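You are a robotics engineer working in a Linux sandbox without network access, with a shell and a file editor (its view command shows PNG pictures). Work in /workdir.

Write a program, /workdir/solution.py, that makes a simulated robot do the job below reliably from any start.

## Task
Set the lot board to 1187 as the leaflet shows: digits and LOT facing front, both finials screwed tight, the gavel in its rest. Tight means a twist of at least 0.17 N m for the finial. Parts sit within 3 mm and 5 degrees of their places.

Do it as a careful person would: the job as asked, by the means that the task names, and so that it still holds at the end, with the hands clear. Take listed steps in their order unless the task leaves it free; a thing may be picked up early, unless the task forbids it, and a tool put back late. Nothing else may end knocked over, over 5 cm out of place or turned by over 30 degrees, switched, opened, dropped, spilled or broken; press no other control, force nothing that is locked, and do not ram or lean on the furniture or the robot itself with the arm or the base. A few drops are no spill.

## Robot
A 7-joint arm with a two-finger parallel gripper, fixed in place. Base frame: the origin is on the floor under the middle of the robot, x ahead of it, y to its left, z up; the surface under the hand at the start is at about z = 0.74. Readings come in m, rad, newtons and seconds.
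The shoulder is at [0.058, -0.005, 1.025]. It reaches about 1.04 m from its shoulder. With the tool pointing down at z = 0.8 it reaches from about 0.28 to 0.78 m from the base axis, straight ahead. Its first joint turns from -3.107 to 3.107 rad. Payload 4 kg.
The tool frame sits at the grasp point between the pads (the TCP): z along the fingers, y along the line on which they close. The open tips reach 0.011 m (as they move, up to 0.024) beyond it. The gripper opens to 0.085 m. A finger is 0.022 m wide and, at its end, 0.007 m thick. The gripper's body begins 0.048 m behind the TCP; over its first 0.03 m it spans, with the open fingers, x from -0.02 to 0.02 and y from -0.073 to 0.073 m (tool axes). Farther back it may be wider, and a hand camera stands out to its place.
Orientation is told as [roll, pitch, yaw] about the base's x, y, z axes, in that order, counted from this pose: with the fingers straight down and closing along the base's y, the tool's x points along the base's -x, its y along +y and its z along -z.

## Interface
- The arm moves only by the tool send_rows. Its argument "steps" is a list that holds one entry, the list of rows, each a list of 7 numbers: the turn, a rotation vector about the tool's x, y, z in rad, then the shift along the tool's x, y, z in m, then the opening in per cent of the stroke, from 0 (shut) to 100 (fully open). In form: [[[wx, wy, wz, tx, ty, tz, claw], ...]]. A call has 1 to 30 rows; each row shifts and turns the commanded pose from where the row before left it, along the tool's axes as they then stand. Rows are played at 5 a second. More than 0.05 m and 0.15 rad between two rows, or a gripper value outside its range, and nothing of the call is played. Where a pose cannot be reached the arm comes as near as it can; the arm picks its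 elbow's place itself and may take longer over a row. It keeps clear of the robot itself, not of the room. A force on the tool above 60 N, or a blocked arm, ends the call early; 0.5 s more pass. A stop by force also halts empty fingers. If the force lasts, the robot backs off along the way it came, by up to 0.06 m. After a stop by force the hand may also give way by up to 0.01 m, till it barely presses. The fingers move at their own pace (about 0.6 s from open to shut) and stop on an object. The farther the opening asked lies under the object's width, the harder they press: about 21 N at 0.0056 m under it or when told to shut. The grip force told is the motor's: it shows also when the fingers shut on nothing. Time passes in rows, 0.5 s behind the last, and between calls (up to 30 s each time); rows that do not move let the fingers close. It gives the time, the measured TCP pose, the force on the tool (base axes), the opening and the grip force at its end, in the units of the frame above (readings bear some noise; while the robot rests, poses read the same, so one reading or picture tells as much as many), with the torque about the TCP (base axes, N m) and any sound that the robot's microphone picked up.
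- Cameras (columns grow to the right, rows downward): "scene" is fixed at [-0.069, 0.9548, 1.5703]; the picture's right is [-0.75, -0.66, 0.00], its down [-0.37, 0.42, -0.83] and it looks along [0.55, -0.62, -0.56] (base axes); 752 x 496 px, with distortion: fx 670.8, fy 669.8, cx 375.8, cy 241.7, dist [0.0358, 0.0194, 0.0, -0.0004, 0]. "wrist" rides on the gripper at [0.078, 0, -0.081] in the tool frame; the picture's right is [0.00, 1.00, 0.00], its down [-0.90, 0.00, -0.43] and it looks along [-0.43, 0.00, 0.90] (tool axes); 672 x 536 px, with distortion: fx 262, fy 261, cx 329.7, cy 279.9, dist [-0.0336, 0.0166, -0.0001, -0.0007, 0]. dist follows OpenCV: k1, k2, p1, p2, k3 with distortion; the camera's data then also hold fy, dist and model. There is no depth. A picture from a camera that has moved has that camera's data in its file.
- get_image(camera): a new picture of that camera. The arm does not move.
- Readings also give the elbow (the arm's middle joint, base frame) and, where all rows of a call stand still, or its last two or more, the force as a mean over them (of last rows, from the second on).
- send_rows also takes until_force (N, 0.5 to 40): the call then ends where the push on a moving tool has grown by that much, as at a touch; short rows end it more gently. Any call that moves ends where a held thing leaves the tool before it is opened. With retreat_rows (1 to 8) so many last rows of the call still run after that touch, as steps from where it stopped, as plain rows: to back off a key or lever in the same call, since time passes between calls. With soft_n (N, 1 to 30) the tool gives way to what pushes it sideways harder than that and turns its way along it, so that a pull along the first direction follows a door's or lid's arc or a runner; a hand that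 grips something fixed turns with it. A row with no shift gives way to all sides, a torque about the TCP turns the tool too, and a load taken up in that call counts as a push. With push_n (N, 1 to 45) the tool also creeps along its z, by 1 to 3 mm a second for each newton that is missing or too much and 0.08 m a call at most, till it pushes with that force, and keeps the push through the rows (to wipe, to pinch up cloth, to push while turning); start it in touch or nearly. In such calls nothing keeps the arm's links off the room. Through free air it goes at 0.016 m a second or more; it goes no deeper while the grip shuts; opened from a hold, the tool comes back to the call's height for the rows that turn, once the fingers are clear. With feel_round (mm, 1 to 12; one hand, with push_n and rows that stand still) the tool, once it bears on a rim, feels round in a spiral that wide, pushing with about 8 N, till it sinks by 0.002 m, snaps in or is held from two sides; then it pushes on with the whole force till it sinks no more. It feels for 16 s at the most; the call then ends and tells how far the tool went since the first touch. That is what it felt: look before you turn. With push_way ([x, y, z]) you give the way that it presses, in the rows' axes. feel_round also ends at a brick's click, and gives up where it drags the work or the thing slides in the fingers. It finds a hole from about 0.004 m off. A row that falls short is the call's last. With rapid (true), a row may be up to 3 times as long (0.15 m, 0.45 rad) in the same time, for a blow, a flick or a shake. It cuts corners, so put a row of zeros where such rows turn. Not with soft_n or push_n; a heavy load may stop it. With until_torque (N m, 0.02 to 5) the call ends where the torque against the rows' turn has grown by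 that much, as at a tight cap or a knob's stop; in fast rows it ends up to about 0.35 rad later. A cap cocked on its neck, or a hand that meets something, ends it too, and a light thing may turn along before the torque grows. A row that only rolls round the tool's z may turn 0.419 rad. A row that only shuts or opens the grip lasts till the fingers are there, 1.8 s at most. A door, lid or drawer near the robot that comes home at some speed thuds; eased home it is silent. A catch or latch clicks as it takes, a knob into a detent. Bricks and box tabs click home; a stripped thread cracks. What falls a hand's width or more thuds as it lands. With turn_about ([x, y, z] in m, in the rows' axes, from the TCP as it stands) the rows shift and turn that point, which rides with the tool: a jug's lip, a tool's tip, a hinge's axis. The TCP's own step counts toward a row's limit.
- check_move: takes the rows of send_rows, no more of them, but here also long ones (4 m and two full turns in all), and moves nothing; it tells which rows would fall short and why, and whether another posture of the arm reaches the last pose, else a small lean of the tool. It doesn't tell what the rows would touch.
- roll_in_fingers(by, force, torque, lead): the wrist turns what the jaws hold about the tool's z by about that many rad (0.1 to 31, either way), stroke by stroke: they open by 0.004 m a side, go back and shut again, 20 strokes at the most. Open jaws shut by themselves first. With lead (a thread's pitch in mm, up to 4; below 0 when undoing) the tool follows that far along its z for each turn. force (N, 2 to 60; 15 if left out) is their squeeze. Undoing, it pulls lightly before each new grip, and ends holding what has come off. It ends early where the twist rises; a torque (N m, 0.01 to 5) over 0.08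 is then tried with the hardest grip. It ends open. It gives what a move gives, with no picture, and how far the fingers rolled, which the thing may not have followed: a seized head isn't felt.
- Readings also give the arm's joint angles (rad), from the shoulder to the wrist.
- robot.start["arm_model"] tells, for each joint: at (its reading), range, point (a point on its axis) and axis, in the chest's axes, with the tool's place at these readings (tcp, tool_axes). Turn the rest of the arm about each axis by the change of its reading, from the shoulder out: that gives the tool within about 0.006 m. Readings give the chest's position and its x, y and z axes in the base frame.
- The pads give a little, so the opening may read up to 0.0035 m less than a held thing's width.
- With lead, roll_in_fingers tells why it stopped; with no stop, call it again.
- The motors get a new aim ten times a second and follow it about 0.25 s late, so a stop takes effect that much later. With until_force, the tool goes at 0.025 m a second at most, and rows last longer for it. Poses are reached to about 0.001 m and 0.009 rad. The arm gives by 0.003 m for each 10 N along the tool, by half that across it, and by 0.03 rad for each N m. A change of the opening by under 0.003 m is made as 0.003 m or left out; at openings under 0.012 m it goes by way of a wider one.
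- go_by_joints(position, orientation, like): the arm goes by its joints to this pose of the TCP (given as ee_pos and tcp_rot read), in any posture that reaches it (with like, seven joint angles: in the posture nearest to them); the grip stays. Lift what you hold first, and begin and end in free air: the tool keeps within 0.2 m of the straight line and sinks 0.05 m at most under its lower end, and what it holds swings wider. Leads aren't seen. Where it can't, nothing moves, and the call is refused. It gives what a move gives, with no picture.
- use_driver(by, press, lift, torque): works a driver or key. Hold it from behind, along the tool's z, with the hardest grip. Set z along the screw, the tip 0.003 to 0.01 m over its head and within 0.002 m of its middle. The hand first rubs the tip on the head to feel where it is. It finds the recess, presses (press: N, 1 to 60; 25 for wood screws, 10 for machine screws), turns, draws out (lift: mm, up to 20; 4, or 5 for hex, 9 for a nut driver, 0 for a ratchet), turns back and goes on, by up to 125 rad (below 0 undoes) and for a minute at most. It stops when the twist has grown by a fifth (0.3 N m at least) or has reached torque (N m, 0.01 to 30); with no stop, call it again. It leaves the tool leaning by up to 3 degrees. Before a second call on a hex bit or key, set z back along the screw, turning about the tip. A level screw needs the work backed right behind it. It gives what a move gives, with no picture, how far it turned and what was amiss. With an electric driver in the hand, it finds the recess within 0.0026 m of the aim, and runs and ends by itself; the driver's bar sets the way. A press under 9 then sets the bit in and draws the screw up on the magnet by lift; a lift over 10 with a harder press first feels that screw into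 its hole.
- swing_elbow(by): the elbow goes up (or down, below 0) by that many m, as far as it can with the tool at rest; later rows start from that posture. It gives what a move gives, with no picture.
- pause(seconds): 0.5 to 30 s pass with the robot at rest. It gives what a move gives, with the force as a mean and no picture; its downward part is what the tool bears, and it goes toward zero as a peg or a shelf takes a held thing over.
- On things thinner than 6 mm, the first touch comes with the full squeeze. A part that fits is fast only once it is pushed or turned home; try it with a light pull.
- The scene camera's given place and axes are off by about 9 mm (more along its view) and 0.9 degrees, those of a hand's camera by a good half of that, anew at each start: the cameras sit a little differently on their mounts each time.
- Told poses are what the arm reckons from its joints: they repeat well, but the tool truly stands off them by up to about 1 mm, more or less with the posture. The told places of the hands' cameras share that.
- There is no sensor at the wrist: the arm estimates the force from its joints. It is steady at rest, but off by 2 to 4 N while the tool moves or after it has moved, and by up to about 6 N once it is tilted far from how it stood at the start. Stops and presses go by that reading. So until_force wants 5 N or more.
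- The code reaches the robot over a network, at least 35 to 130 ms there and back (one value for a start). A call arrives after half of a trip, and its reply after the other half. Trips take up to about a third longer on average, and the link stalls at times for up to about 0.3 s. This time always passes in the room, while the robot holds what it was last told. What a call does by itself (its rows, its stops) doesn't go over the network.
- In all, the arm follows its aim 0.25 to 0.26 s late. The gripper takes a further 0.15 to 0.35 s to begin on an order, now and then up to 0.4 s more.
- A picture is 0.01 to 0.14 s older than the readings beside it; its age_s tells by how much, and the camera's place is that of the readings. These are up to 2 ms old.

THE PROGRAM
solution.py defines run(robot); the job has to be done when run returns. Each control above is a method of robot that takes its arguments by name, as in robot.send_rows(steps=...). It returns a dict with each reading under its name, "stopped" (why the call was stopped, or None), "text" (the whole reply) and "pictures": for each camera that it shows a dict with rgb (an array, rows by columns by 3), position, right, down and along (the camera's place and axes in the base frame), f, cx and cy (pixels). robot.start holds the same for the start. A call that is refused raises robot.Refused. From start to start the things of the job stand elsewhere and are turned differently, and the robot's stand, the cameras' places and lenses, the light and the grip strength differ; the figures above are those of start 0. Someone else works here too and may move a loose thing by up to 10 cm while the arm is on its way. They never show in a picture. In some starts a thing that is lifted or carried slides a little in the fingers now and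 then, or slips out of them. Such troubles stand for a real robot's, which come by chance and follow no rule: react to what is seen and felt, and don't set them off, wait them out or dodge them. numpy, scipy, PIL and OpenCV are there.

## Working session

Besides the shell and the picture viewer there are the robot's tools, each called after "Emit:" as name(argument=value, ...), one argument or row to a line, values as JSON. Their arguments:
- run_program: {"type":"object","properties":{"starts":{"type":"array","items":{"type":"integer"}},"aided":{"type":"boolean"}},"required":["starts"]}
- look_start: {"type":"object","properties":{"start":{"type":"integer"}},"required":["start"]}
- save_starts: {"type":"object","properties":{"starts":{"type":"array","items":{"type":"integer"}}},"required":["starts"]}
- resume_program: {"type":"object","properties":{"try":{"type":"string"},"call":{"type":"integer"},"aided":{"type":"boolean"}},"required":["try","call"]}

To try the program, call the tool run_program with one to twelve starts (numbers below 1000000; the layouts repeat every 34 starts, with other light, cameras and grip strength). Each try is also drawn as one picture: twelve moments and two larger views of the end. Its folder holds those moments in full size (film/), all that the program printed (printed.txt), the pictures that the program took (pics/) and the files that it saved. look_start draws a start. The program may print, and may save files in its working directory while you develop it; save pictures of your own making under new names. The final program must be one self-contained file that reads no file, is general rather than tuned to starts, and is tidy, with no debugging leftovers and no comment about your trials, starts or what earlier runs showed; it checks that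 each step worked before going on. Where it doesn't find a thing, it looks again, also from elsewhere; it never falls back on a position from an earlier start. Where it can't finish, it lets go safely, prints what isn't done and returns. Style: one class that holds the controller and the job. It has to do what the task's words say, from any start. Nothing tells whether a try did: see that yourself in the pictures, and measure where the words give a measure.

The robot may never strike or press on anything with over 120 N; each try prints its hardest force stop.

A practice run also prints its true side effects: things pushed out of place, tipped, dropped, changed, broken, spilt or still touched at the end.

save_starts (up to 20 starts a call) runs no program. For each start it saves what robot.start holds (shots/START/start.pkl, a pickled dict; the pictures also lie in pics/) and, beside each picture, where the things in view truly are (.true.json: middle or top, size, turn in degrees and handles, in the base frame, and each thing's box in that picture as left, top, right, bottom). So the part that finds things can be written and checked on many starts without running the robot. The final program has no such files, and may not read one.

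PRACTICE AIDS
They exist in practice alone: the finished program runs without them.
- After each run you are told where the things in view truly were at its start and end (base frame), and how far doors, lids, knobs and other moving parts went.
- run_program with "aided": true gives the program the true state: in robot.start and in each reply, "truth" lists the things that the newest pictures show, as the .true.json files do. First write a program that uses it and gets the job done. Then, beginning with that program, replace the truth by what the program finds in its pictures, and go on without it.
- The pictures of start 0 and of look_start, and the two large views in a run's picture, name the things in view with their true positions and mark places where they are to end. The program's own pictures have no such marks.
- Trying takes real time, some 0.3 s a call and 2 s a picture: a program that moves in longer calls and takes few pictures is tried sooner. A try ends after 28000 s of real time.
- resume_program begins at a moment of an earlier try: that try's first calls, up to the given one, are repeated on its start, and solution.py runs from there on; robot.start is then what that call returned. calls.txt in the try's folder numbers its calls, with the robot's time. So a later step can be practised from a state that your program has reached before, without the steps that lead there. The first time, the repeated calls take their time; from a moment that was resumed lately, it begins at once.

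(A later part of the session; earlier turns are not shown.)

Emit:
run_program(
  starts=[80,81,82,83,84,85,86,87,88,89,90,91],
  aided=false,
)

```text
start 80: the program ran to its end; ended at 1041 s after 402 calls; force stops 0; side effects: none; picture: runs/038_start80/film.png
truly, at the start (base frame, m): number one tile middle [0.457, 0.415, 0.783], turned -68.0 degrees; number one tile middle [0.572, 0.402, 0.783], turned -96.0 degrees; number eight tile middle [0.586, 0.525, 0.783], turned -96.0 degrees; number seven tile middle [0.434, 0.472, 0.783], turned -68.0 degrees; header rail middle [0.597, -0.184, 0.755], turned -93.0 degrees; gavel middle [0.481, -0.144, 0.753], turned -64.0 degrees; finial middle [0.654, -0.048, 0.752], turned -169.0 degrees; finial middle [0.719, -0.152, 0.752], turned -62.0 degrees; number four tile middle [0.479, 0.357, 0.783], turned -68.0 degrees; tile holder middle [0.457, 0.415, 0.751], turned -68.0 degrees; number three tile middle [0.579, 0.463, 0.783], turned -96.0 degrees; tile holder middle [0.579, 0.463, 0.751], turned -96.0 degrees; lot board middle [0.53, 0.15, 0.808], turned -90.0 degrees
truly, at the end (base frame, m): number one tile middle [0.569, 0.229, 0.799], turned -90.0 degrees; number one tile middle [0.569, 0.177, 0.799], turned -89.0 degrees; number eight tile middle [0.569, 0.125, 0.799], turned -89.0 degrees; number seven tile middle [0.57, 0.073, 0.799], turned -90.0 degrees; header rail middle [0.569, 0.15, 0.85], turned -89.0 degrees; gavel middle [0.502, 0.147, 0.781], turned -91.0 degrees; finial middle [0.569, 0.273, 0.881], turned 146.0 degrees; finial middle [0.57, 0.029, 0.881], turned -140.0 degrees; lot board middle [0.529, 0.151, 0.808], turned -90.0 degrees; number four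 tile middle [0.479, 0.357, 0.783], turned -69.0 degrees; leaflet middle [0.806, 0.128, 0.873], turned -88.0 degrees
Done: tile 1 of 1187.
Done: tile 2 of 1187.
Done: tile 3 of 1187.
Setback: the part slipped out of the fingers.
Done: tile 4 of 1187.
Setback: the part slipped out of the fingers.
Done: header rail.
Setback: the finial has moved.
Done: left finial.
Done: right finial.
Done: gavel.

start 81: the program ran to its end; ended at 909 s after 312 calls; force stops 0; side effects: none; picture: runs/038_start81/film.png
truly, at the start (base frame, m): number one tile middle [0.518, 0.343, 0.783], turned -100.0 degrees; number one tile middle [0.653, 0.305, 0.783], turned -88.0 degrees; number eight tile middle [0.648, 0.429, 0.783], turned -88.0 degrees; number seven tile middle [0.528, 0.404, 0.783], turned -100.0 degrees; header rail middle [0.645, -0.295, 0.755], turned -88.0 degrees; gavel middle [0.508, -0.242, 0.753], turned -101.0 degrees; finial middle [0.71, -0.059, 0.752], turned 13.0 degrees; finial middle [0.728, -0.172, 0.752], turned -29.0 degrees; lot board middle [0.58, 0.05, 0.808], turned -90.0 degrees
truly, at the end (base frame, m): number one tile middle [0.62, 0.128, 0.799], turned -90.0 degrees; number one tile middle [0.62, 0.076, 0.799], turned -90.0 degrees; number eight tile middle [0.62, 0.023, 0.799], turned -91.0 degrees; number seven tile middle [0.619, -0.029, 0.799], turned -90.0 degrees; header rail middle [0.62, 0.051, 0.85], turned -90.0 degrees; gavel middle [0.552, 0.044, 0.781], turned -90.0 degrees; finial middle [0.62, 0.172, 0.881], turned -138.0 degrees; finial middle [0.62, -0.072, 0.881], turned 68.0 degrees; lot board middle [0.58, 0.05, 0.808], turned -90.0 degrees; number four tile middle [0.507, 0.282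, 0.783], turned -100.0 degrees; tile holder middle [0.518, 0.343, 0.751], turned -100.0 degrees; number three tile middle [0.651, 0.367, 0.783], turned -88.0 degrees
Done: tile 1 of 1187.
Done: tile 2 of 1187.
Done: tile 3 of 1187.
Done: tile 4 of 1187.
Done: header rail.
Done: left finial.
Done: right finial.
Done: gavel.

start 82: the program ran to its end; ended at 852 s after 259 calls; force stops 0; side effects: none; picture: runs/038_start82/film.png
truly, at the start (base frame, m): number one tile middle [0.361, 0.382, 0.783], turned -124.0 degrees; number one tile middle [0.515, 0.311, 0.783], turned -78.0 degrees; number eight tile middle [0.49, 0.433, 0.783], turned -78.0 degrees; number seven tile middle [0.396, 0.434, 0.783], turned -124.0 degrees; header rail middle [0.59, -0.205, 0.755], turned -91.0 degrees; gavel middle [0.413, -0.222, 0.753], turned -59.0 degrees; finial middle [0.657, -0.104, 0.756], turned -101.0 degrees; finial middle [0.768, -0.117, 0.756], turned -100.0 degrees; number four tile middle [0.327, 0.331, 0.783], turned -124.0 degrees; lot board middle [0.53, 0.1, 0.808], turned -90.0 degrees; number three tile middle [0.503, 0.372, 0.783], turned -78.0 degrees; tile holder middle [0.361, 0.382, 0.751], turned -124.0 degrees; tile holder middle [0.503, 0.372, 0.751], turned -78.0 degrees; leaflet middle [0.771, 0.188, 0.873], turned -99.0 degrees
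truly, at the end (base frame, m): number one tile middle [0.57, 0.127, 0.799], turned -90.0 degrees; number one tile middle [0.57, 0.178, 0.799], turned -90.0 degrees; number eight tile middle [0.57, 0.074, 0.799], turned -90.0 degrees; number seven tile middle [0.57, 0.022, 0.799], turned -90.0 degrees; header rail middle [0.57, 0.1, 0.85], turned -90.0 degrees; gavel middle [0.501, 0.094, 0.781], turned -90.0 degrees; finial middle [0.57, 0.222, 0.881], turned -127.0 degrees; finial middle [0.57, -0.022, 0.881], turned -68.0 degrees; lot board middle [0.53, 0.1, 0.808], turned -90.0 degrees; leaflet middle [0.771, 0.188, 0.873], turned -99.0 degrees; number three tile middle [0.503, 0.372, 0.783], turned -78.0 degrees; number four tile middle [0.327, 0.331, 0.783], turned -124.0 degrees; tile holder middle [0.503, 0.372, 0.751], turned -78.0 degrees
Done: tile 1 of 1187.
Done: tile 2 of 1187.
Done: tile 3 of 1187.
Done: tile 4 of 1187.
Done: header rail.
Done: left finial.
Done: right finial.
Done: gavel.

start 83: the program ran to its end; ended at 792 s after 262 calls; force stops 0; side effects: none; picture: runs/038_start83/film.png
truly, at the start (base frame, m): number one tile middle [0.449, 0.332, 0.783], turned -52.0 degrees; number one tile middle [0.627, 0.248, 0.783], turned -87.0 degrees; number eight tile middle [0.621, 0.372, 0.783], turned -87.0 degrees; number seven tile middle [0.411, 0.381, 0.783], turned -52.0 degrees; header rail middle [0.591, -0.258, 0.755], turned -94.0 degrees; gavel middle [0.429, -0.249, 0.753], turned -86.0 degrees; finial middle [0.661, -0.129, 0.756], turned -86.0 degrees; finial middle [0.646, -0.212, 0.752], turned 64.0 degrees; lot board middle [0.53, 0.05, 0.808], turned -90.0 degrees; leaflet middle [0.816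, -0.004, 0.873], turned -84.0 degrees; number four tile middle [0.487, 0.283, 0.783], turned -52.0 degrees
truly, at the end (base frame, m): number one tile middle [0.571, 0.128, 0.799], turned -90.0 degrees; number one tile middle [0.57, 0.077, 0.799], turned -90.0 degrees; number eight tile middle [0.57, 0.024, 0.799], turned -90.0 degrees; number seven tile middle [0.57, -0.028, 0.799], turned -90.0 degrees; header rail middle [0.571, 0.051, 0.85], turned -90.0 degrees; gavel middle [0.501, 0.044, 0.781], turned -89.0 degrees; finial middle [0.57, 0.172, 0.881], turned -114.0 degrees; finial middle [0.57, -0.072, 0.881], turned 35.0 degrees; lot board middle [0.53, 0.05, 0.808], turned -90.0 degrees; number four tile middle [0.487, 0.282, 0.783], turned -52.0 degrees; number three tile middle [0.624, 0.31, 0.783], turned -87.0 degrees; tile holder middle [0.449, 0.331, 0.751], turned -52.0 degrees; tile holder middle [0.624, 0.31, 0.751], turned -87.0 degrees; leaflet middle [0.816, -0.004, 0.873], turned -84.0 degrees
Done: tile 1 of 1187.
Done: tile 2 of 1187.
Done: tile 3 of 1187.
Done: tile 4 of 1187.
Done: header rail.
Done: left finial.
Done: right finial.
Done: gavel.

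start 84: the program ran to its end; ended at 1034 s after 354 calls; force stops 0; side effects: none; picture: runs/038_start84/film.png
truly, at the start (base frame, m): number one tile middle [0.435, 0.303, 0.783], turned -98.0 degrees; number one tile middle [0.653, 0.342, 0.783], turned -52.0 degrees; number eight tile middle [0.576, 0.439, 0.783], turned -52.0 degrees; number seven tile middle [0.444, 0.365, 0.783], turned -98.0 degrees; header rail middle [0.636, -0.204, 0.755], turned -94.0 degrees; gavel middle [0.43, -0.175, 0.753], turned -121.0 degrees; finial middle [0.702, -0.122, 0.752], turned -9.0 degrees; finial middle [0.76, -0.181, 0.752], turned -177.0 degrees; number four tile middle [0.426, 0.242, 0.783], turned -98.0 degrees; tile holder middle [0.435, 0.303, 0.751], turned -98.0 degrees; number three tile middle [0.614, 0.391, 0.783], turned -52.0 degrees; tile holder middle [0.614, 0.391, 0.751], turned -52.0 degrees
truly, at the end (base frame, m): number one tile middle [0.62, 0.178, 0.799], turned -90.0 degrees; number one tile middle [0.62, 0.126, 0.799], turned -90.0 degrees; number eight tile middle [0.621, 0.075, 0.799], turned -90.0 degrees; number seven tile middle [0.621, 0.023, 0.799], turned -90.0 degrees; header rail middle [0.62, 0.1, 0.85], turned -90.0 degrees; gavel middle [0.552, 0.095, 0.781], turned -90.0 degrees; finial middle [0.62, 0.222, 0.881], turned 86.0 degrees; finial middle [0.62, -0.022, 0.881], turned 51.0 degrees; number four tile middle [0.426, 0.242, 0.783], turned -98.0 degrees; lot board middle [0.58, 0.1, 0.808], turned -90.0 degrees; tile holder middle [0.435, 0.303, 0.751], turned -98.0 degrees; number three tile middle [0.614, 0.391, 0.783], turned -52.0 degrees
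Done: tile 1 of 1187.
Done: tile 2 of 1187.
Done: tile 3 of 1187.
Done: tile 4 of 1187.
Done: header rail.
Done: left finial.
Done: right finial.
Done: gavel.

start 85: the program ran to its end; ended at 864 s after 273 calls; force stops 0; side effects: none; picture: runs/038_start85/film.png
truly, at the start (base frame, m): number one tile middle [0.442, 0.285, 0.783], turned -83.0 degrees; number one tile middle [0.549, 0.28, 0.783], turned -103.0 degrees; number eight tile middle [0.576, 0.401, 0.783], turned -103.0 degrees; number seven tile middle [0.434, 0.346, 0.783], turned -83.0 degrees; header rail middle [0.621, -0.295, 0.755], turned -91.0 degrees; gavel middle [0.418, -0.172, 0.753], turned -75.0 degrees; finial middle [0.807, -0.143, 0.756], turned -103.0 degrees; finial middle [0.707, -0.212, 0.752], turned -121.0 degrees; lot board middle [0.58, 0.05, 0.808], turned -90.0 degrees
truly, at the end (base frame, m): number one tile middle [0.62, 0.128, 0.799], turned -90.0 degrees; number one tile middle [0.62, 0.077, 0.799], turned -90.0 degrees; number eight tile middle [0.62, 0.025, 0.799], turned -90.0 degrees; number seven tile middle [0.62, -0.028, 0.799], turned -90.0 degrees; header rail middle [0.621, 0.05, 0.85], turned -90.0 degrees; gavel middle [0.552, 0.045, 0.781], turned -90.0 degrees; finial middle [0.62, -0.072, 0.881], turned -27.0 degrees; finial middle [0.62, 0.172, 0.881], turned -164.0 degrees; number four tile middle [0.45, 0.223, 0.783], turned -83.0 degrees; lot board middle [0.58, 0.05, 0.808], turned -90.0 degrees; tile holder middle [0.442, 0.285, 0.751], turned -83.0 degrees; number three tile middle [0.563, 0.34, 0.783], turned -103.0 degrees; tile holder middle [0.563, 0.34, 0.751], turned -103.0 degrees
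Done: tile 1 of 1187.
Done: tile 2 of 1187.
Done: tile 3 of 1187.
Done: tile 4 of 1187.
Done: header rail.
Done: left finial.
Done: right finial.
Done: gavel.

start 86: the program ran to its end; ended at 825 s after 264 calls; force stops 0; side effects: none; picture: runs/038_start86/film.png
truly, at the start (base frame, m): number one tile middle [0.466, 0.379, 0.783], turned -92.0 degrees; number one tile middle [0.633, 0.352, 0.783], turned -79.0 degrees; number eight tile middle [0.609, 0.474, 0.783], turned -79.0 degrees; number seven tile middle [0.468, 0.441, 0.783], turned -92.0 degrees; header rail middle [0.689, -0.207, 0.755], turned -92.0 degrees; gavel middle [0.474, -0.212, 0.753], turned -68.0 degrees; finial middle [0.631, -0.1, 0.752], turned -124.0 degrees; finial middle [0.803, -0.189, 0.756], turned -85.0 degrees; lot board middle [0.63, 0.1, 0.808], turned -90.0 degrees; number four tile middle [0.464, 0.317, 0.783], turned -92.0 degrees; leaflet middle [0.866, 0.163, 0.873], turned -100.0 degrees; tile holder middle [0.466, 0.379, 0.751], turned -92.0 degrees; number three tile middle [0.621, 0.413, 0.783], turned -79.0 degrees
truly, at the end (base frame, m): number one tile middle [0.67, 0.178, 0.799], turned -90.0 degrees; number one tile middle [0.67, 0.126, 0.799], turned -90.0 degrees; number eight tile middle [0.67, 0.074, 0.799], turned -91.0 degrees; number seven tile middle [0.671, 0.022, 0.799], turned -90.0 degrees; header rail middle [0.671, 0.1, 0.85], turned -90.0 degrees; gavel middle [0.601, 0.094, 0.781], turned -90.0 degrees; finial middle [0.67, 0.222, 0.881], turned -104.0 degrees; finial middle [0.67, -0.022, 0.881], turned -143.0 degrees; lot board middle [0.63, 0.1, 0.808], turned -90.0 degrees; number four tile middle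 [0.464, 0.317, 0.783], turned -92.0 degrees; tile holder middle [0.466, 0.379, 0.751], turned -92.0 degrees
Done: tile 1 of 1187.
Done: tile 2 of 1187.
Done: tile 3 of 1187.
Done: tile 4 of 1187.
Done: header rail.
Done: left finial.
Done: right finial.
Done: gavel.

start 87: the program ran to its end; ended at 822 s after 261 calls; force stops 0; side effects: none; picture: runs/038_start87/film.png
truly, at the start (base frame, m): number one tile middle [0.593, 0.288, 0.783], turned -84.0 degrees; number one tile middle [0.677, 0.224, 0.783], turned -91.0 degrees; number eight tile middle [0.679, 0.348, 0.783], turned -91.0 degrees; number seven tile middle [0.587, 0.35, 0.783], turned -84.0 degrees; header rail middle [0.686, -0.361, 0.755], turned -95.0 degrees; gavel middle [0.542, -0.302, 0.753], turned -110.0 degrees; finial middle [0.816, -0.216, 0.752], turned -1.0 degrees; finial middle [0.742, -0.232, 0.756], turned -115.0 degrees; lot board middle [0.63, 0.0, 0.808], turned -90.0 degrees
truly, at the end (base frame, m): number one tile middle [0.67, 0.079, 0.799], turned -90.0 degrees; number one tile middle [0.67, 0.027, 0.799], turned -90.0 degrees; number eight tile middle [0.67, -0.026, 0.799], turned -90.0 degrees; number seven tile middle [0.67, -0.078, 0.799], turned -90.0 degrees; header rail middle [0.67, 0.0, 0.85], turned -90.0 degrees; gavel middle [0.601, -0.006, 0.781], turned -90.0 degrees; finial middle [0.67, -0.122, 0.881], turned 67.0 degrees; finial middle [0.67, 0.122, 0.881], turned -137.0 degrees; number four tile middle [0.599, 0.227, 0.783], turned -84.0 degrees; lot board middle [0.63, 0.0, 0.808], turned -90.0 degrees; tile holder middle [0.593, 0.288, 0.751], turned -84.0 degrees; number three tile middle [0.678, 0.286,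 0.783], turned -91.0 degrees; tile holder middle [0.678, 0.286, 0.751], turned -91.0 degrees
Done: tile 1 of 1187.
Done: tile 2 of 1187.
Done: tile 3 of 1187.
Done: tile 4 of 1187.
Done: header rail.
Done: left finial.
Done: right finial.
Done: gavel.

start 88: the program ran to its end; ended at 1157 s after 467 calls; force stops 0; side effects: none; picture: runs/038_start88/film.png
truly, at the start (base frame, m): number one tile middle [0.421, 0.417, 0.783], turned -124.0 degrees; number one tile middle [0.581, 0.405, 0.783], turned -89.0 degrees; number eight tile middle [0.579, 0.529, 0.783], turned -89.0 degrees; number seven tile middle [0.456, 0.468, 0.783], turned -124.0 degrees; header rail middle [0.596, -0.157, 0.755], turned -88.0 degrees; gavel middle [0.526, -0.163, 0.753], turned -92.0 degrees; finial middle [0.691, -0.084, 0.756], turned -99.0 degrees; finial middle [0.655, -0.131, 0.756], turned -61.0 degrees; lot board middle [0.53, 0.15, 0.808], turned -90.0 degrees; leaflet middle [0.748, 0.209, 0.873], turned -84.0 degrees; number four tile middle [0.387, 0.365, 0.783], turned -124.0 degrees
truly, at the end (base frame, m): number one tile middle [0.57, 0.228, 0.799], turned -90.0 degrees; number one tile middle [0.571, 0.176, 0.799], turned -90.0 degrees; number eight tile middle [0.571, 0.124, 0.799], turned -90.0 degrees; number seven tile middle [0.571, 0.072, 0.799], turned -89.0 degrees; header rail middle [0.571, 0.151, 0.85], turned -90.0 degrees; gavel middle [0.503, 0.144, 0.781], turned -90.0 degrees; finial middle [0.572, 0.028, 0.881], turned -79.0 degrees; finial middle [0.57, 0.272, 0.881], turned -86.0 degrees; lot board middle [0.531, 0.15, 0.808], turned -90.0 degrees; leaflet middle [0.748, 0.209, 0.873], turned -84.0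 degrees; number four tile middle [0.387, 0.366, 0.783], turned -124.0 degrees
Done: tile 1 of 1187.
Done: tile 2 of 1187.
Done: tile 3 of 1187.
Done: tile 4 of 1187.
Setback: the part slipped out of the fingers.
Setback: the part slipped out of the fingers.
Putting it down by touch: the rail can't be made out in the fingers.
Setback: the part slipped out of the fingers.
Putting it down by touch: the rail can't be made out in the fingers.
Done: header rail.
Done: left finial.
Setback: the part slipped out of the fingers.
Setback: the part slipped out of the fingers.
Done: right finial.
Done: gavel.

start 89: the program ran to its end; ended at 1148 s after 435 calls; force stops 0; side effects: none; picture: runs/038_start89/film.png
truly, at the start (base frame, m): number one tile middle [0.477, 0.264, 0.783], turned -97.0 degrees; number one tile middle [0.626, 0.246, 0.783], turned -89.0 degrees; number eight tile middle [0.625, 0.37, 0.783], turned -89.0 degrees; number seven tile middle [0.485, 0.326, 0.783], turned -97.0 degrees; header rail middle [0.69, -0.252, 0.755], turned -86.0 degrees; gavel middle [0.577, -0.279, 0.753], turned -71.0 degrees; finial middle [0.803, -0.181, 0.756], turned -79.0 degrees; finial middle [0.765, -0.127, 0.752], turned 82.0 degrees; number four tile middle [0.469, 0.203, 0.783], turned -97.0 degrees; tile holder middle [0.477, 0.264, 0.751], turned -97.0 degrees; lot board middle [0.63, 0.05, 0.808], turned -90.0 degrees; number three tile middle [0.625, 0.308, 0.783], turned -89.0 degrees; tile holder middle [0.625, 0.308, 0.751], turned -89.0 degrees; leaflet middle [0.872, 0.19, 0.873], turned -82.0 degrees
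truly, at the end (base frame, m): number one tile middle [0.67, 0.129, 0.799], turned -90.0 degrees; number one tile middle [0.67, 0.077, 0.799], turned -90.0 degrees; number eight tile middle [0.67, 0.024, 0.799], turned -90.0 degrees; number seven tile middle [0.67, -0.027, 0.799], turned -90.0 degrees; header rail middle [0.67, 0.051, 0.85], turned -90.0 degrees; gavel middle [0.601, 0.045, 0.781], turned -90.0 degrees; finial middle [0.67, -0.072, 0.881], turned -16.0 degrees; finial middle [0.67, 0.172, 0.881], turned 86.0 degrees; number four tile middle [0.469, 0.203, 0.783], turned -97.0 degrees; lot board middle [0.63, 0.05, 0.808], turned -90.0 degrees; tile holder middle [0.477, 0.264, 0.751], turned -97.0 degrees; number three tile middle [0.625, 0.308, 0.783], turned -89.0 degrees; tile holder middle [0.625, 0.308, 0.751], turned -89.0 degrees
Done: tile 1 of 1187.
Done: tile 2 of 1187.
Done: tile 3 of 1187.
Done: tile 4 of 1187.
Done: header rail.
Setback: the part slipped out of the fingers.
Setback: the part slipped out of the fingers.
Done: left finial.
Done: right finial.
Setback: the part slipped out of the fingers.
Done: gavel.

start 90: the program ran to its end; ended at 898 s after 322 calls; force stops 0; side effects: none; picture: runs/038_start90/film.png
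truly, at the start (base frame, m): number one tile middle [0.481, 0.472, 0.783], turned -62.0 degrees; number one tile middle [0.602, 0.398, 0.783], turned -96.0 degrees; number eight tile middle [0.614, 0.521, 0.783], turned -96.0 degrees; number seven tile middle [0.451, 0.527, 0.783], turned -62.0 degrees; header rail middle [0.68, -0.115, 0.755], turned -90.0 degrees; gavel middle [0.552, -0.14, 0.753], turned -109.0 degrees; finial middle [0.729, 0.022, 0.752], turned 5.0 degrees; finial middle [0.73, -0.043, 0.752], turned 153.0 degrees; lot board middle [0.63, 0.2, 0.808], turned -90.0 degrees
truly, at the end (base frame, m): number one tile middle [0.67, 0.278, 0.799], turned -90.0 degrees; number one tile middle [0.67, 0.226, 0.799], turned -90.0 degrees; number eight tile middle [0.67, 0.175, 0.799], turned -90.0 degrees; number seven tile middle [0.67, 0.123, 0.799], turned -90.0 degrees; header rail middle [0.669, 0.2, 0.85], turned -90.0 degrees; gavel middle [0.601, 0.194, 0.781], turned -89.0 degrees; finial middle [0.67, 0.078, 0.881], turned -115.0 degrees; finial middle [0.67, 0.322, 0.881], turned 82.0 degrees; lot board middle [0.63, 0.2, 0.808], turned -90.0 degrees; number four tile middle [0.51, 0.418, 0.783], turned -62.0 degrees
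Done: tile 1 of 1187.
Done: tile 2 of 1187.
Done: tile 3 of 1187.
Done: tile 4 of 1187.
Done: header rail.
Done: left finial.
Done: right finial.
Done: gavel.

start 91: the program ran to its end; ended at 1104 s after 404 calls; force stops 0; side effects: none; picture: runs/038_start91/film.png
truly, at the start (base frame, m): number one tile middle [0.368, 0.378, 0.783], turned -103.0 degrees; number one tile middle [0.529, 0.311, 0.783], turned -119.0 degrees; number eight tile middle [0.589, 0.419, 0.783], turned -119.0 degrees; number seven tile middle [0.383, 0.438, 0.783], turned -103.0 degrees; header rail middle [0.573, -0.209, 0.755], turned -88.0 degrees; gavel middle [0.385, -0.218, 0.753], turned -104.0 degrees; finial middle [0.681, -0.119, 0.752], turned 104.0 degrees; finial middle [0.66, -0.255, 0.752], turned 59.0 degrees; number four tile middle [0.354, 0.318, 0.783], turned -103.0 degrees; tile holder middle [0.368, 0.378, 0.751], turned -103.0 degrees; number three tile middle [0.559, 0.365, 0.783], turned -119.0 degrees; tile holder middle [0.559, 0.365, 0.751], turned -119.0 degrees; lot board middle [0.53, 0.1, 0.808], turned -90.0 degrees
truly, at the end (base frame, m): number one tile middle [0.57, 0.126, 0.799], turned -90.0 degrees; number one tile middle [0.57, 0.178, 0.799], turned -91.0 degrees; number eight tile middle [0.569, 0.074, 0.799], turned -91.0 degrees; number seven tile middle [0.569, 0.021, 0.799], turned -90.0 degrees; header rail middle [0.569, 0.1, 0.85], turned -90.0 degrees; gavel middle [0.502, 0.094, 0.781], turned -90.0 degrees; finial middle [0.57, 0.222, 0.881], turned -137.0 degrees; finial middle [0.569, -0.022, 0.881], turned 36.0 degrees; lot board middle [0.53, 0.1, 0.808], turned -90.0 degrees; number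 four tile middle [0.354, 0.318, 0.783], turned -103.0 degrees; number three tile middle [0.559, 0.365, 0.783], turned -119.0 degrees; tile holder middle [0.559, 0.365, 0.751], turned -119.0 degrees; leaflet middle [0.835, 0.144, 0.873], turned -83.0 degrees
Done: tile 1 of 1187.
Done: tile 2 of 1187.
Done: tile 3 of 1187.
Done: tile 4 of 1187.
Done: header rail.
Done: left finial.
Done: right finial.
Done: gavel.
```

View /workdir/runs/038_start88/film.png

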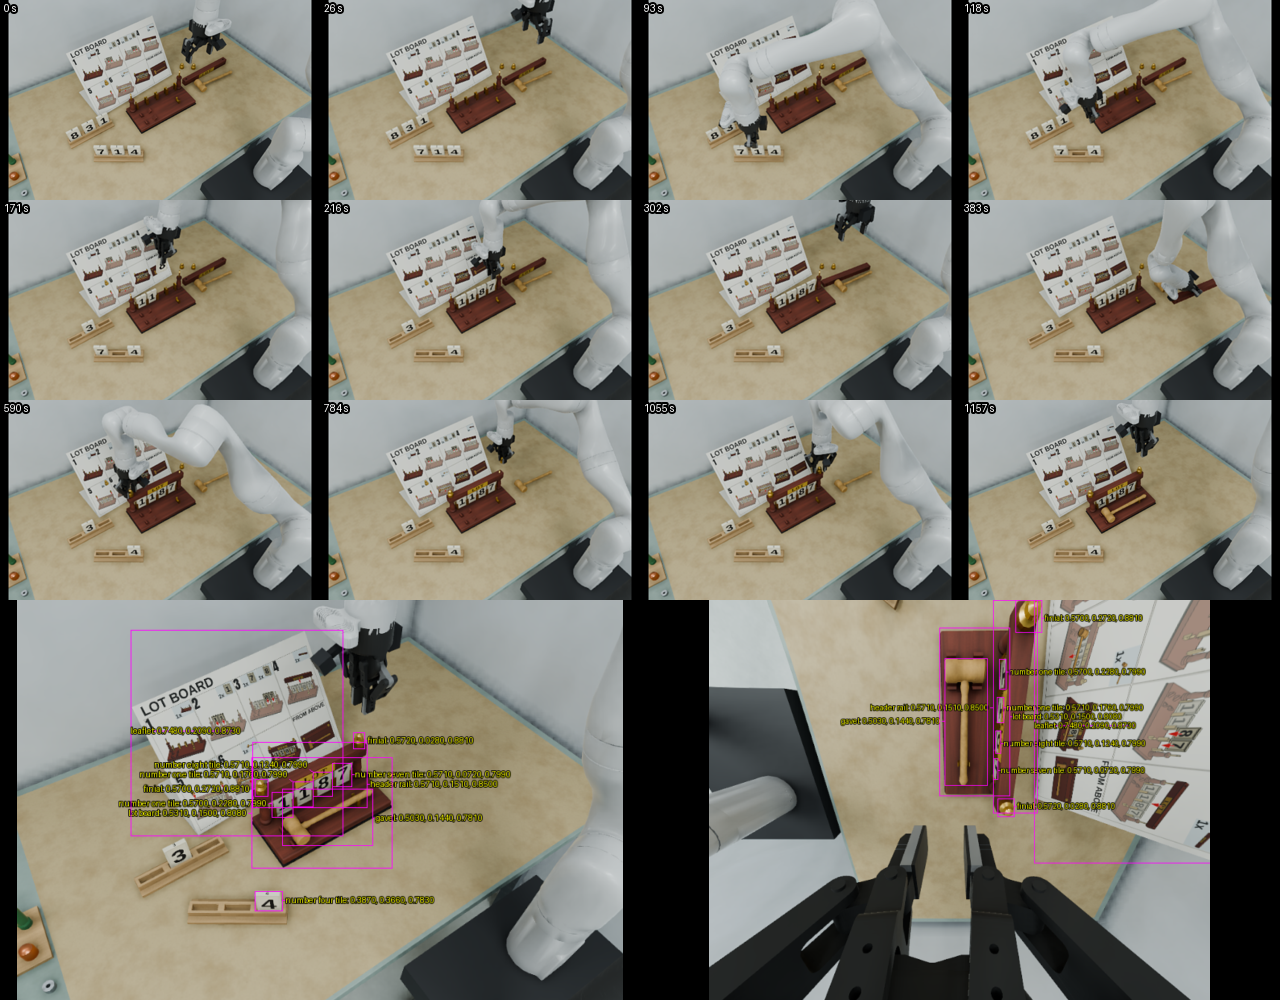

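View /workdir/runs/038_start89/film.png

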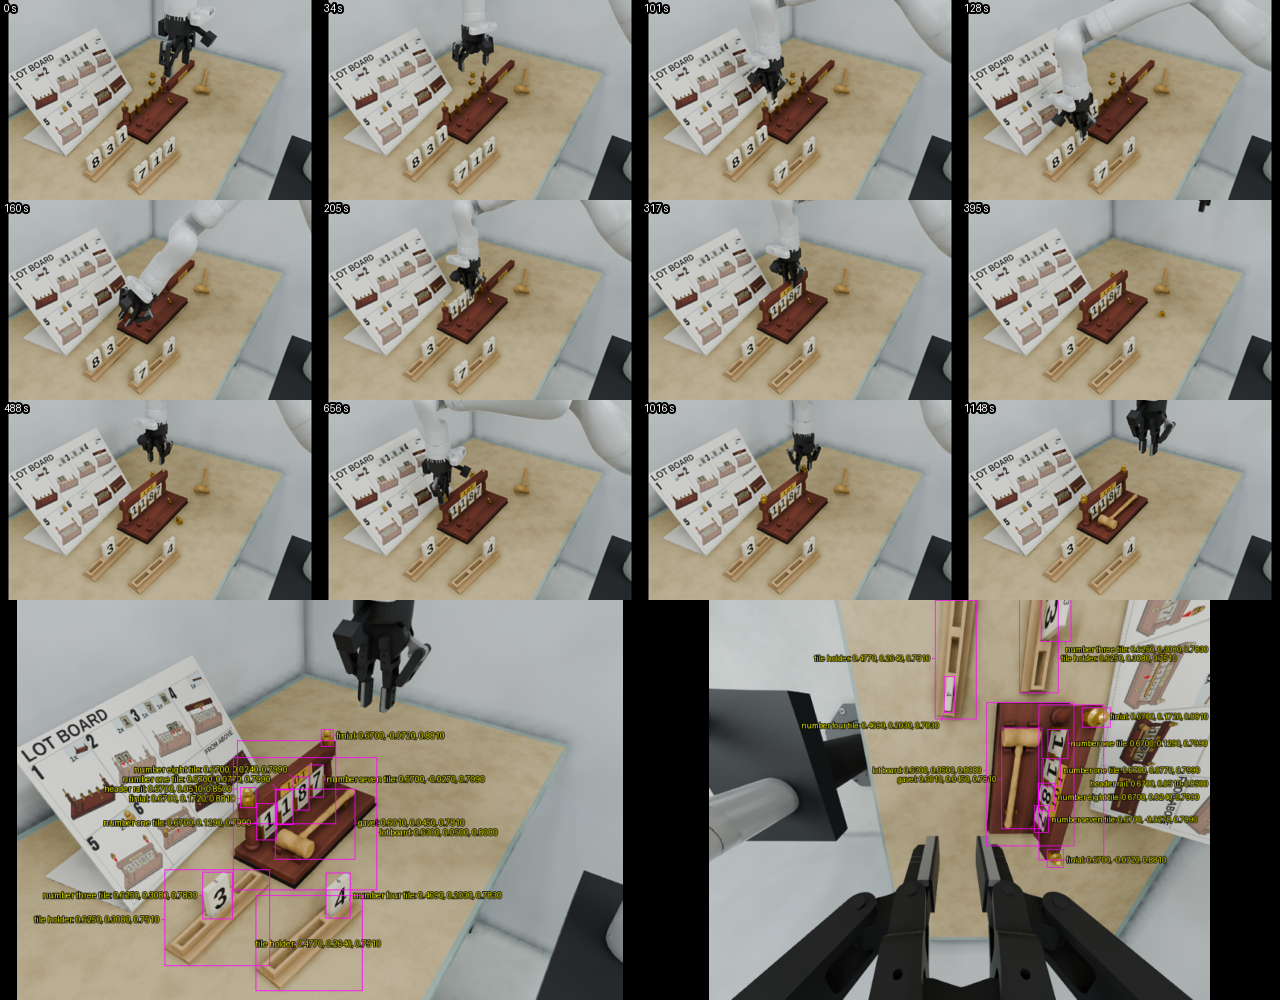

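```bash
cd /workdir && for d in runs/037_* runs/038_*; do echo "$d slips=$(grep -c 'slipped' $d/printed.txt) other=$(grep -v '^Done' $d/printed.txt | grep -vc slipped) done=$(grep -c '^Done' $d/printed.txt)"; done; md5sum solution.py; ls runs/038_start88 runs/038_start88/film; grep -n "def screw" -A55 solution.py | head -120
```

```text
runs/037_start68 slips=0 other=0 done=8
runs/037_start69 slips=0 other=1 done=8
runs/037_start70 slips=0 other=0 done=8
runs/037_start71 slips=0 other=0 done=8
runs/037_start72 slips=0 other=0 done=8
runs/037_start73 slips=2 other=1 done=8
runs/037_start74 slips=0 other=0 done=8
runs/037_start75 slips=1 other=0 done=8
runs/037_start76 slips=0 other=0 done=8
runs/037_start77 slips=0 other=1 done=8
runs/037_start78 slips=1 other=0 done=8
runs/037_start79 slips=1 other=1 done=8
runs/038_start80 slips=2 other=1 done=8
runs/038_start81 slips=0 other=0 done=8
runs/038_start82 slips=0 other=0 done=8
runs/038_start83 slips=0 other=0 done=8
runs/038_start84 slips=0 other=0 done=8
runs/038_start85 slips=0 other=0 done=8
runs/038_start86 slips=0 other=0 done=8
runs/038_start87 slips=0 other=0 done=8
runs/038_start88 slips=5 other=2 done=8
runs/038_start89 slips=3 other=0 done=8
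runs/038_start90 slips=0 other=0 done=8
runs/038_start91 slips=0 other=0 done=8
76866ab3ab566f24495d73bd53512c65  solution.py
runs/038_start88:
calls.txt
film
film.png
pics
printed.txt
solution.py

runs/038_start88/film:
00_0s.png
01_26s.png
02_93s.png
03_118s.png
04_171s.png
05_216s.png
06_302s.png
07_383s.png
08_590s.png
09_784s.png
10_1055s.png
11_1157s.png
1621:    def screw(self, angle):
1622-        """Runs a finial down with a light grip and pulls it tight; tells whether it took the twist.
1623-        Fingers too weak for the full twist slip round it, and then it has to bear the least one."""
1624-        for _ in range(6):
1625-            if angle > 1:
1626-                self.roll(min(angle, 20), 15, LEAST_TWIST)
1627-                angle = 0 if self.reading["stopped"] else angle - self.reading["fingers rolled"]
1628-        return self.roll(4, 60, TWIST) or any(self.roll(1, 60, LEAST_TWIST) for _ in range(4))
1629-
1630-    def roll(self, angle, grip, twist):
1631-        self.reading = self.robot.roll_in_fingers(by=float(angle), force=grip, torque=twist, lead=PITCH / MM)
1632-        self.stance, self.opening = self.told_stance(), self.reading["gripper_width"]
1633-        return "torque asked for" in self.reading["text"]
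1634-
1635-    def bring(self, step):
1636-        """Gets a step's part into its seat, by way of the table if it must be taken anew."""
1637-        for _ in range(8):
1638-            part = self.choose(step)
1639-            if self.fits(part, step) and self.is_home(part, step):
1640-                return part
1641-            plan = self.plan(part, step)
1642-            if plan is None:
1643-                if not holder_under(part.kind, part.pose):
1644-                    self.drag(part, len(step.tried))
1645-                step.tried.append(None)
1646-                raise Setback(f"the {step.name} lay where it couldn't be gripped")
1647-            step.tried.append(plan.way)
1648-            self.pick(part, plan)
1649-            if plan.seat is None:
1650-                self.lift(plan.gap)
1651-                self.put_down(plan.rest)
1652-                continue
1653-            if not (self.is_caught(step, plan.seat) and self.feel_in(step, plan.seat)):
1654-                self.lift(plan.gap)
1655-                self.insert(step, plan.seat)
1656-            self.let_go(self.held.width + 0.012)
1657-            self.inspect(step, part, plan.seat)
1658-            return part
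1659-        raise Setback(f"the {step.name} can't be taken the right way")
1660-
1661-    def carry_out(self, step):
1662-        part = self.bring(step)
1663-        if step.kind == "finial":
1664-            self.tighten(step, part)
1665-        part.seat, step.done = inverse(self.board.pose) @ part.pose, True
1666-
1667-    def free_hand(self):
1668-        """Puts down what the hand still holds: upright if it can, else as it hangs, and if there
1669-        is no way to a free place, on what is right under it."""
1670-        if self.held:
1671-            part, way = self.held.part, Record(tool=inverse(self.held.grip), width=self.held.width)
1672-            for turn in (*STAGES[part.kind][0], attitude(self.tool() @ self.held.grip)):
1673-                rest = self.find_rest(part, turn, way)
1674-                if rest is not None and (self.attempt(self.put_down, rest) or not self.held):
1675-                    return
1676-            self.move(self.stance - np.r_[Z * 0.4, 0, 0, 0], step=0.005, until_force=6)
```

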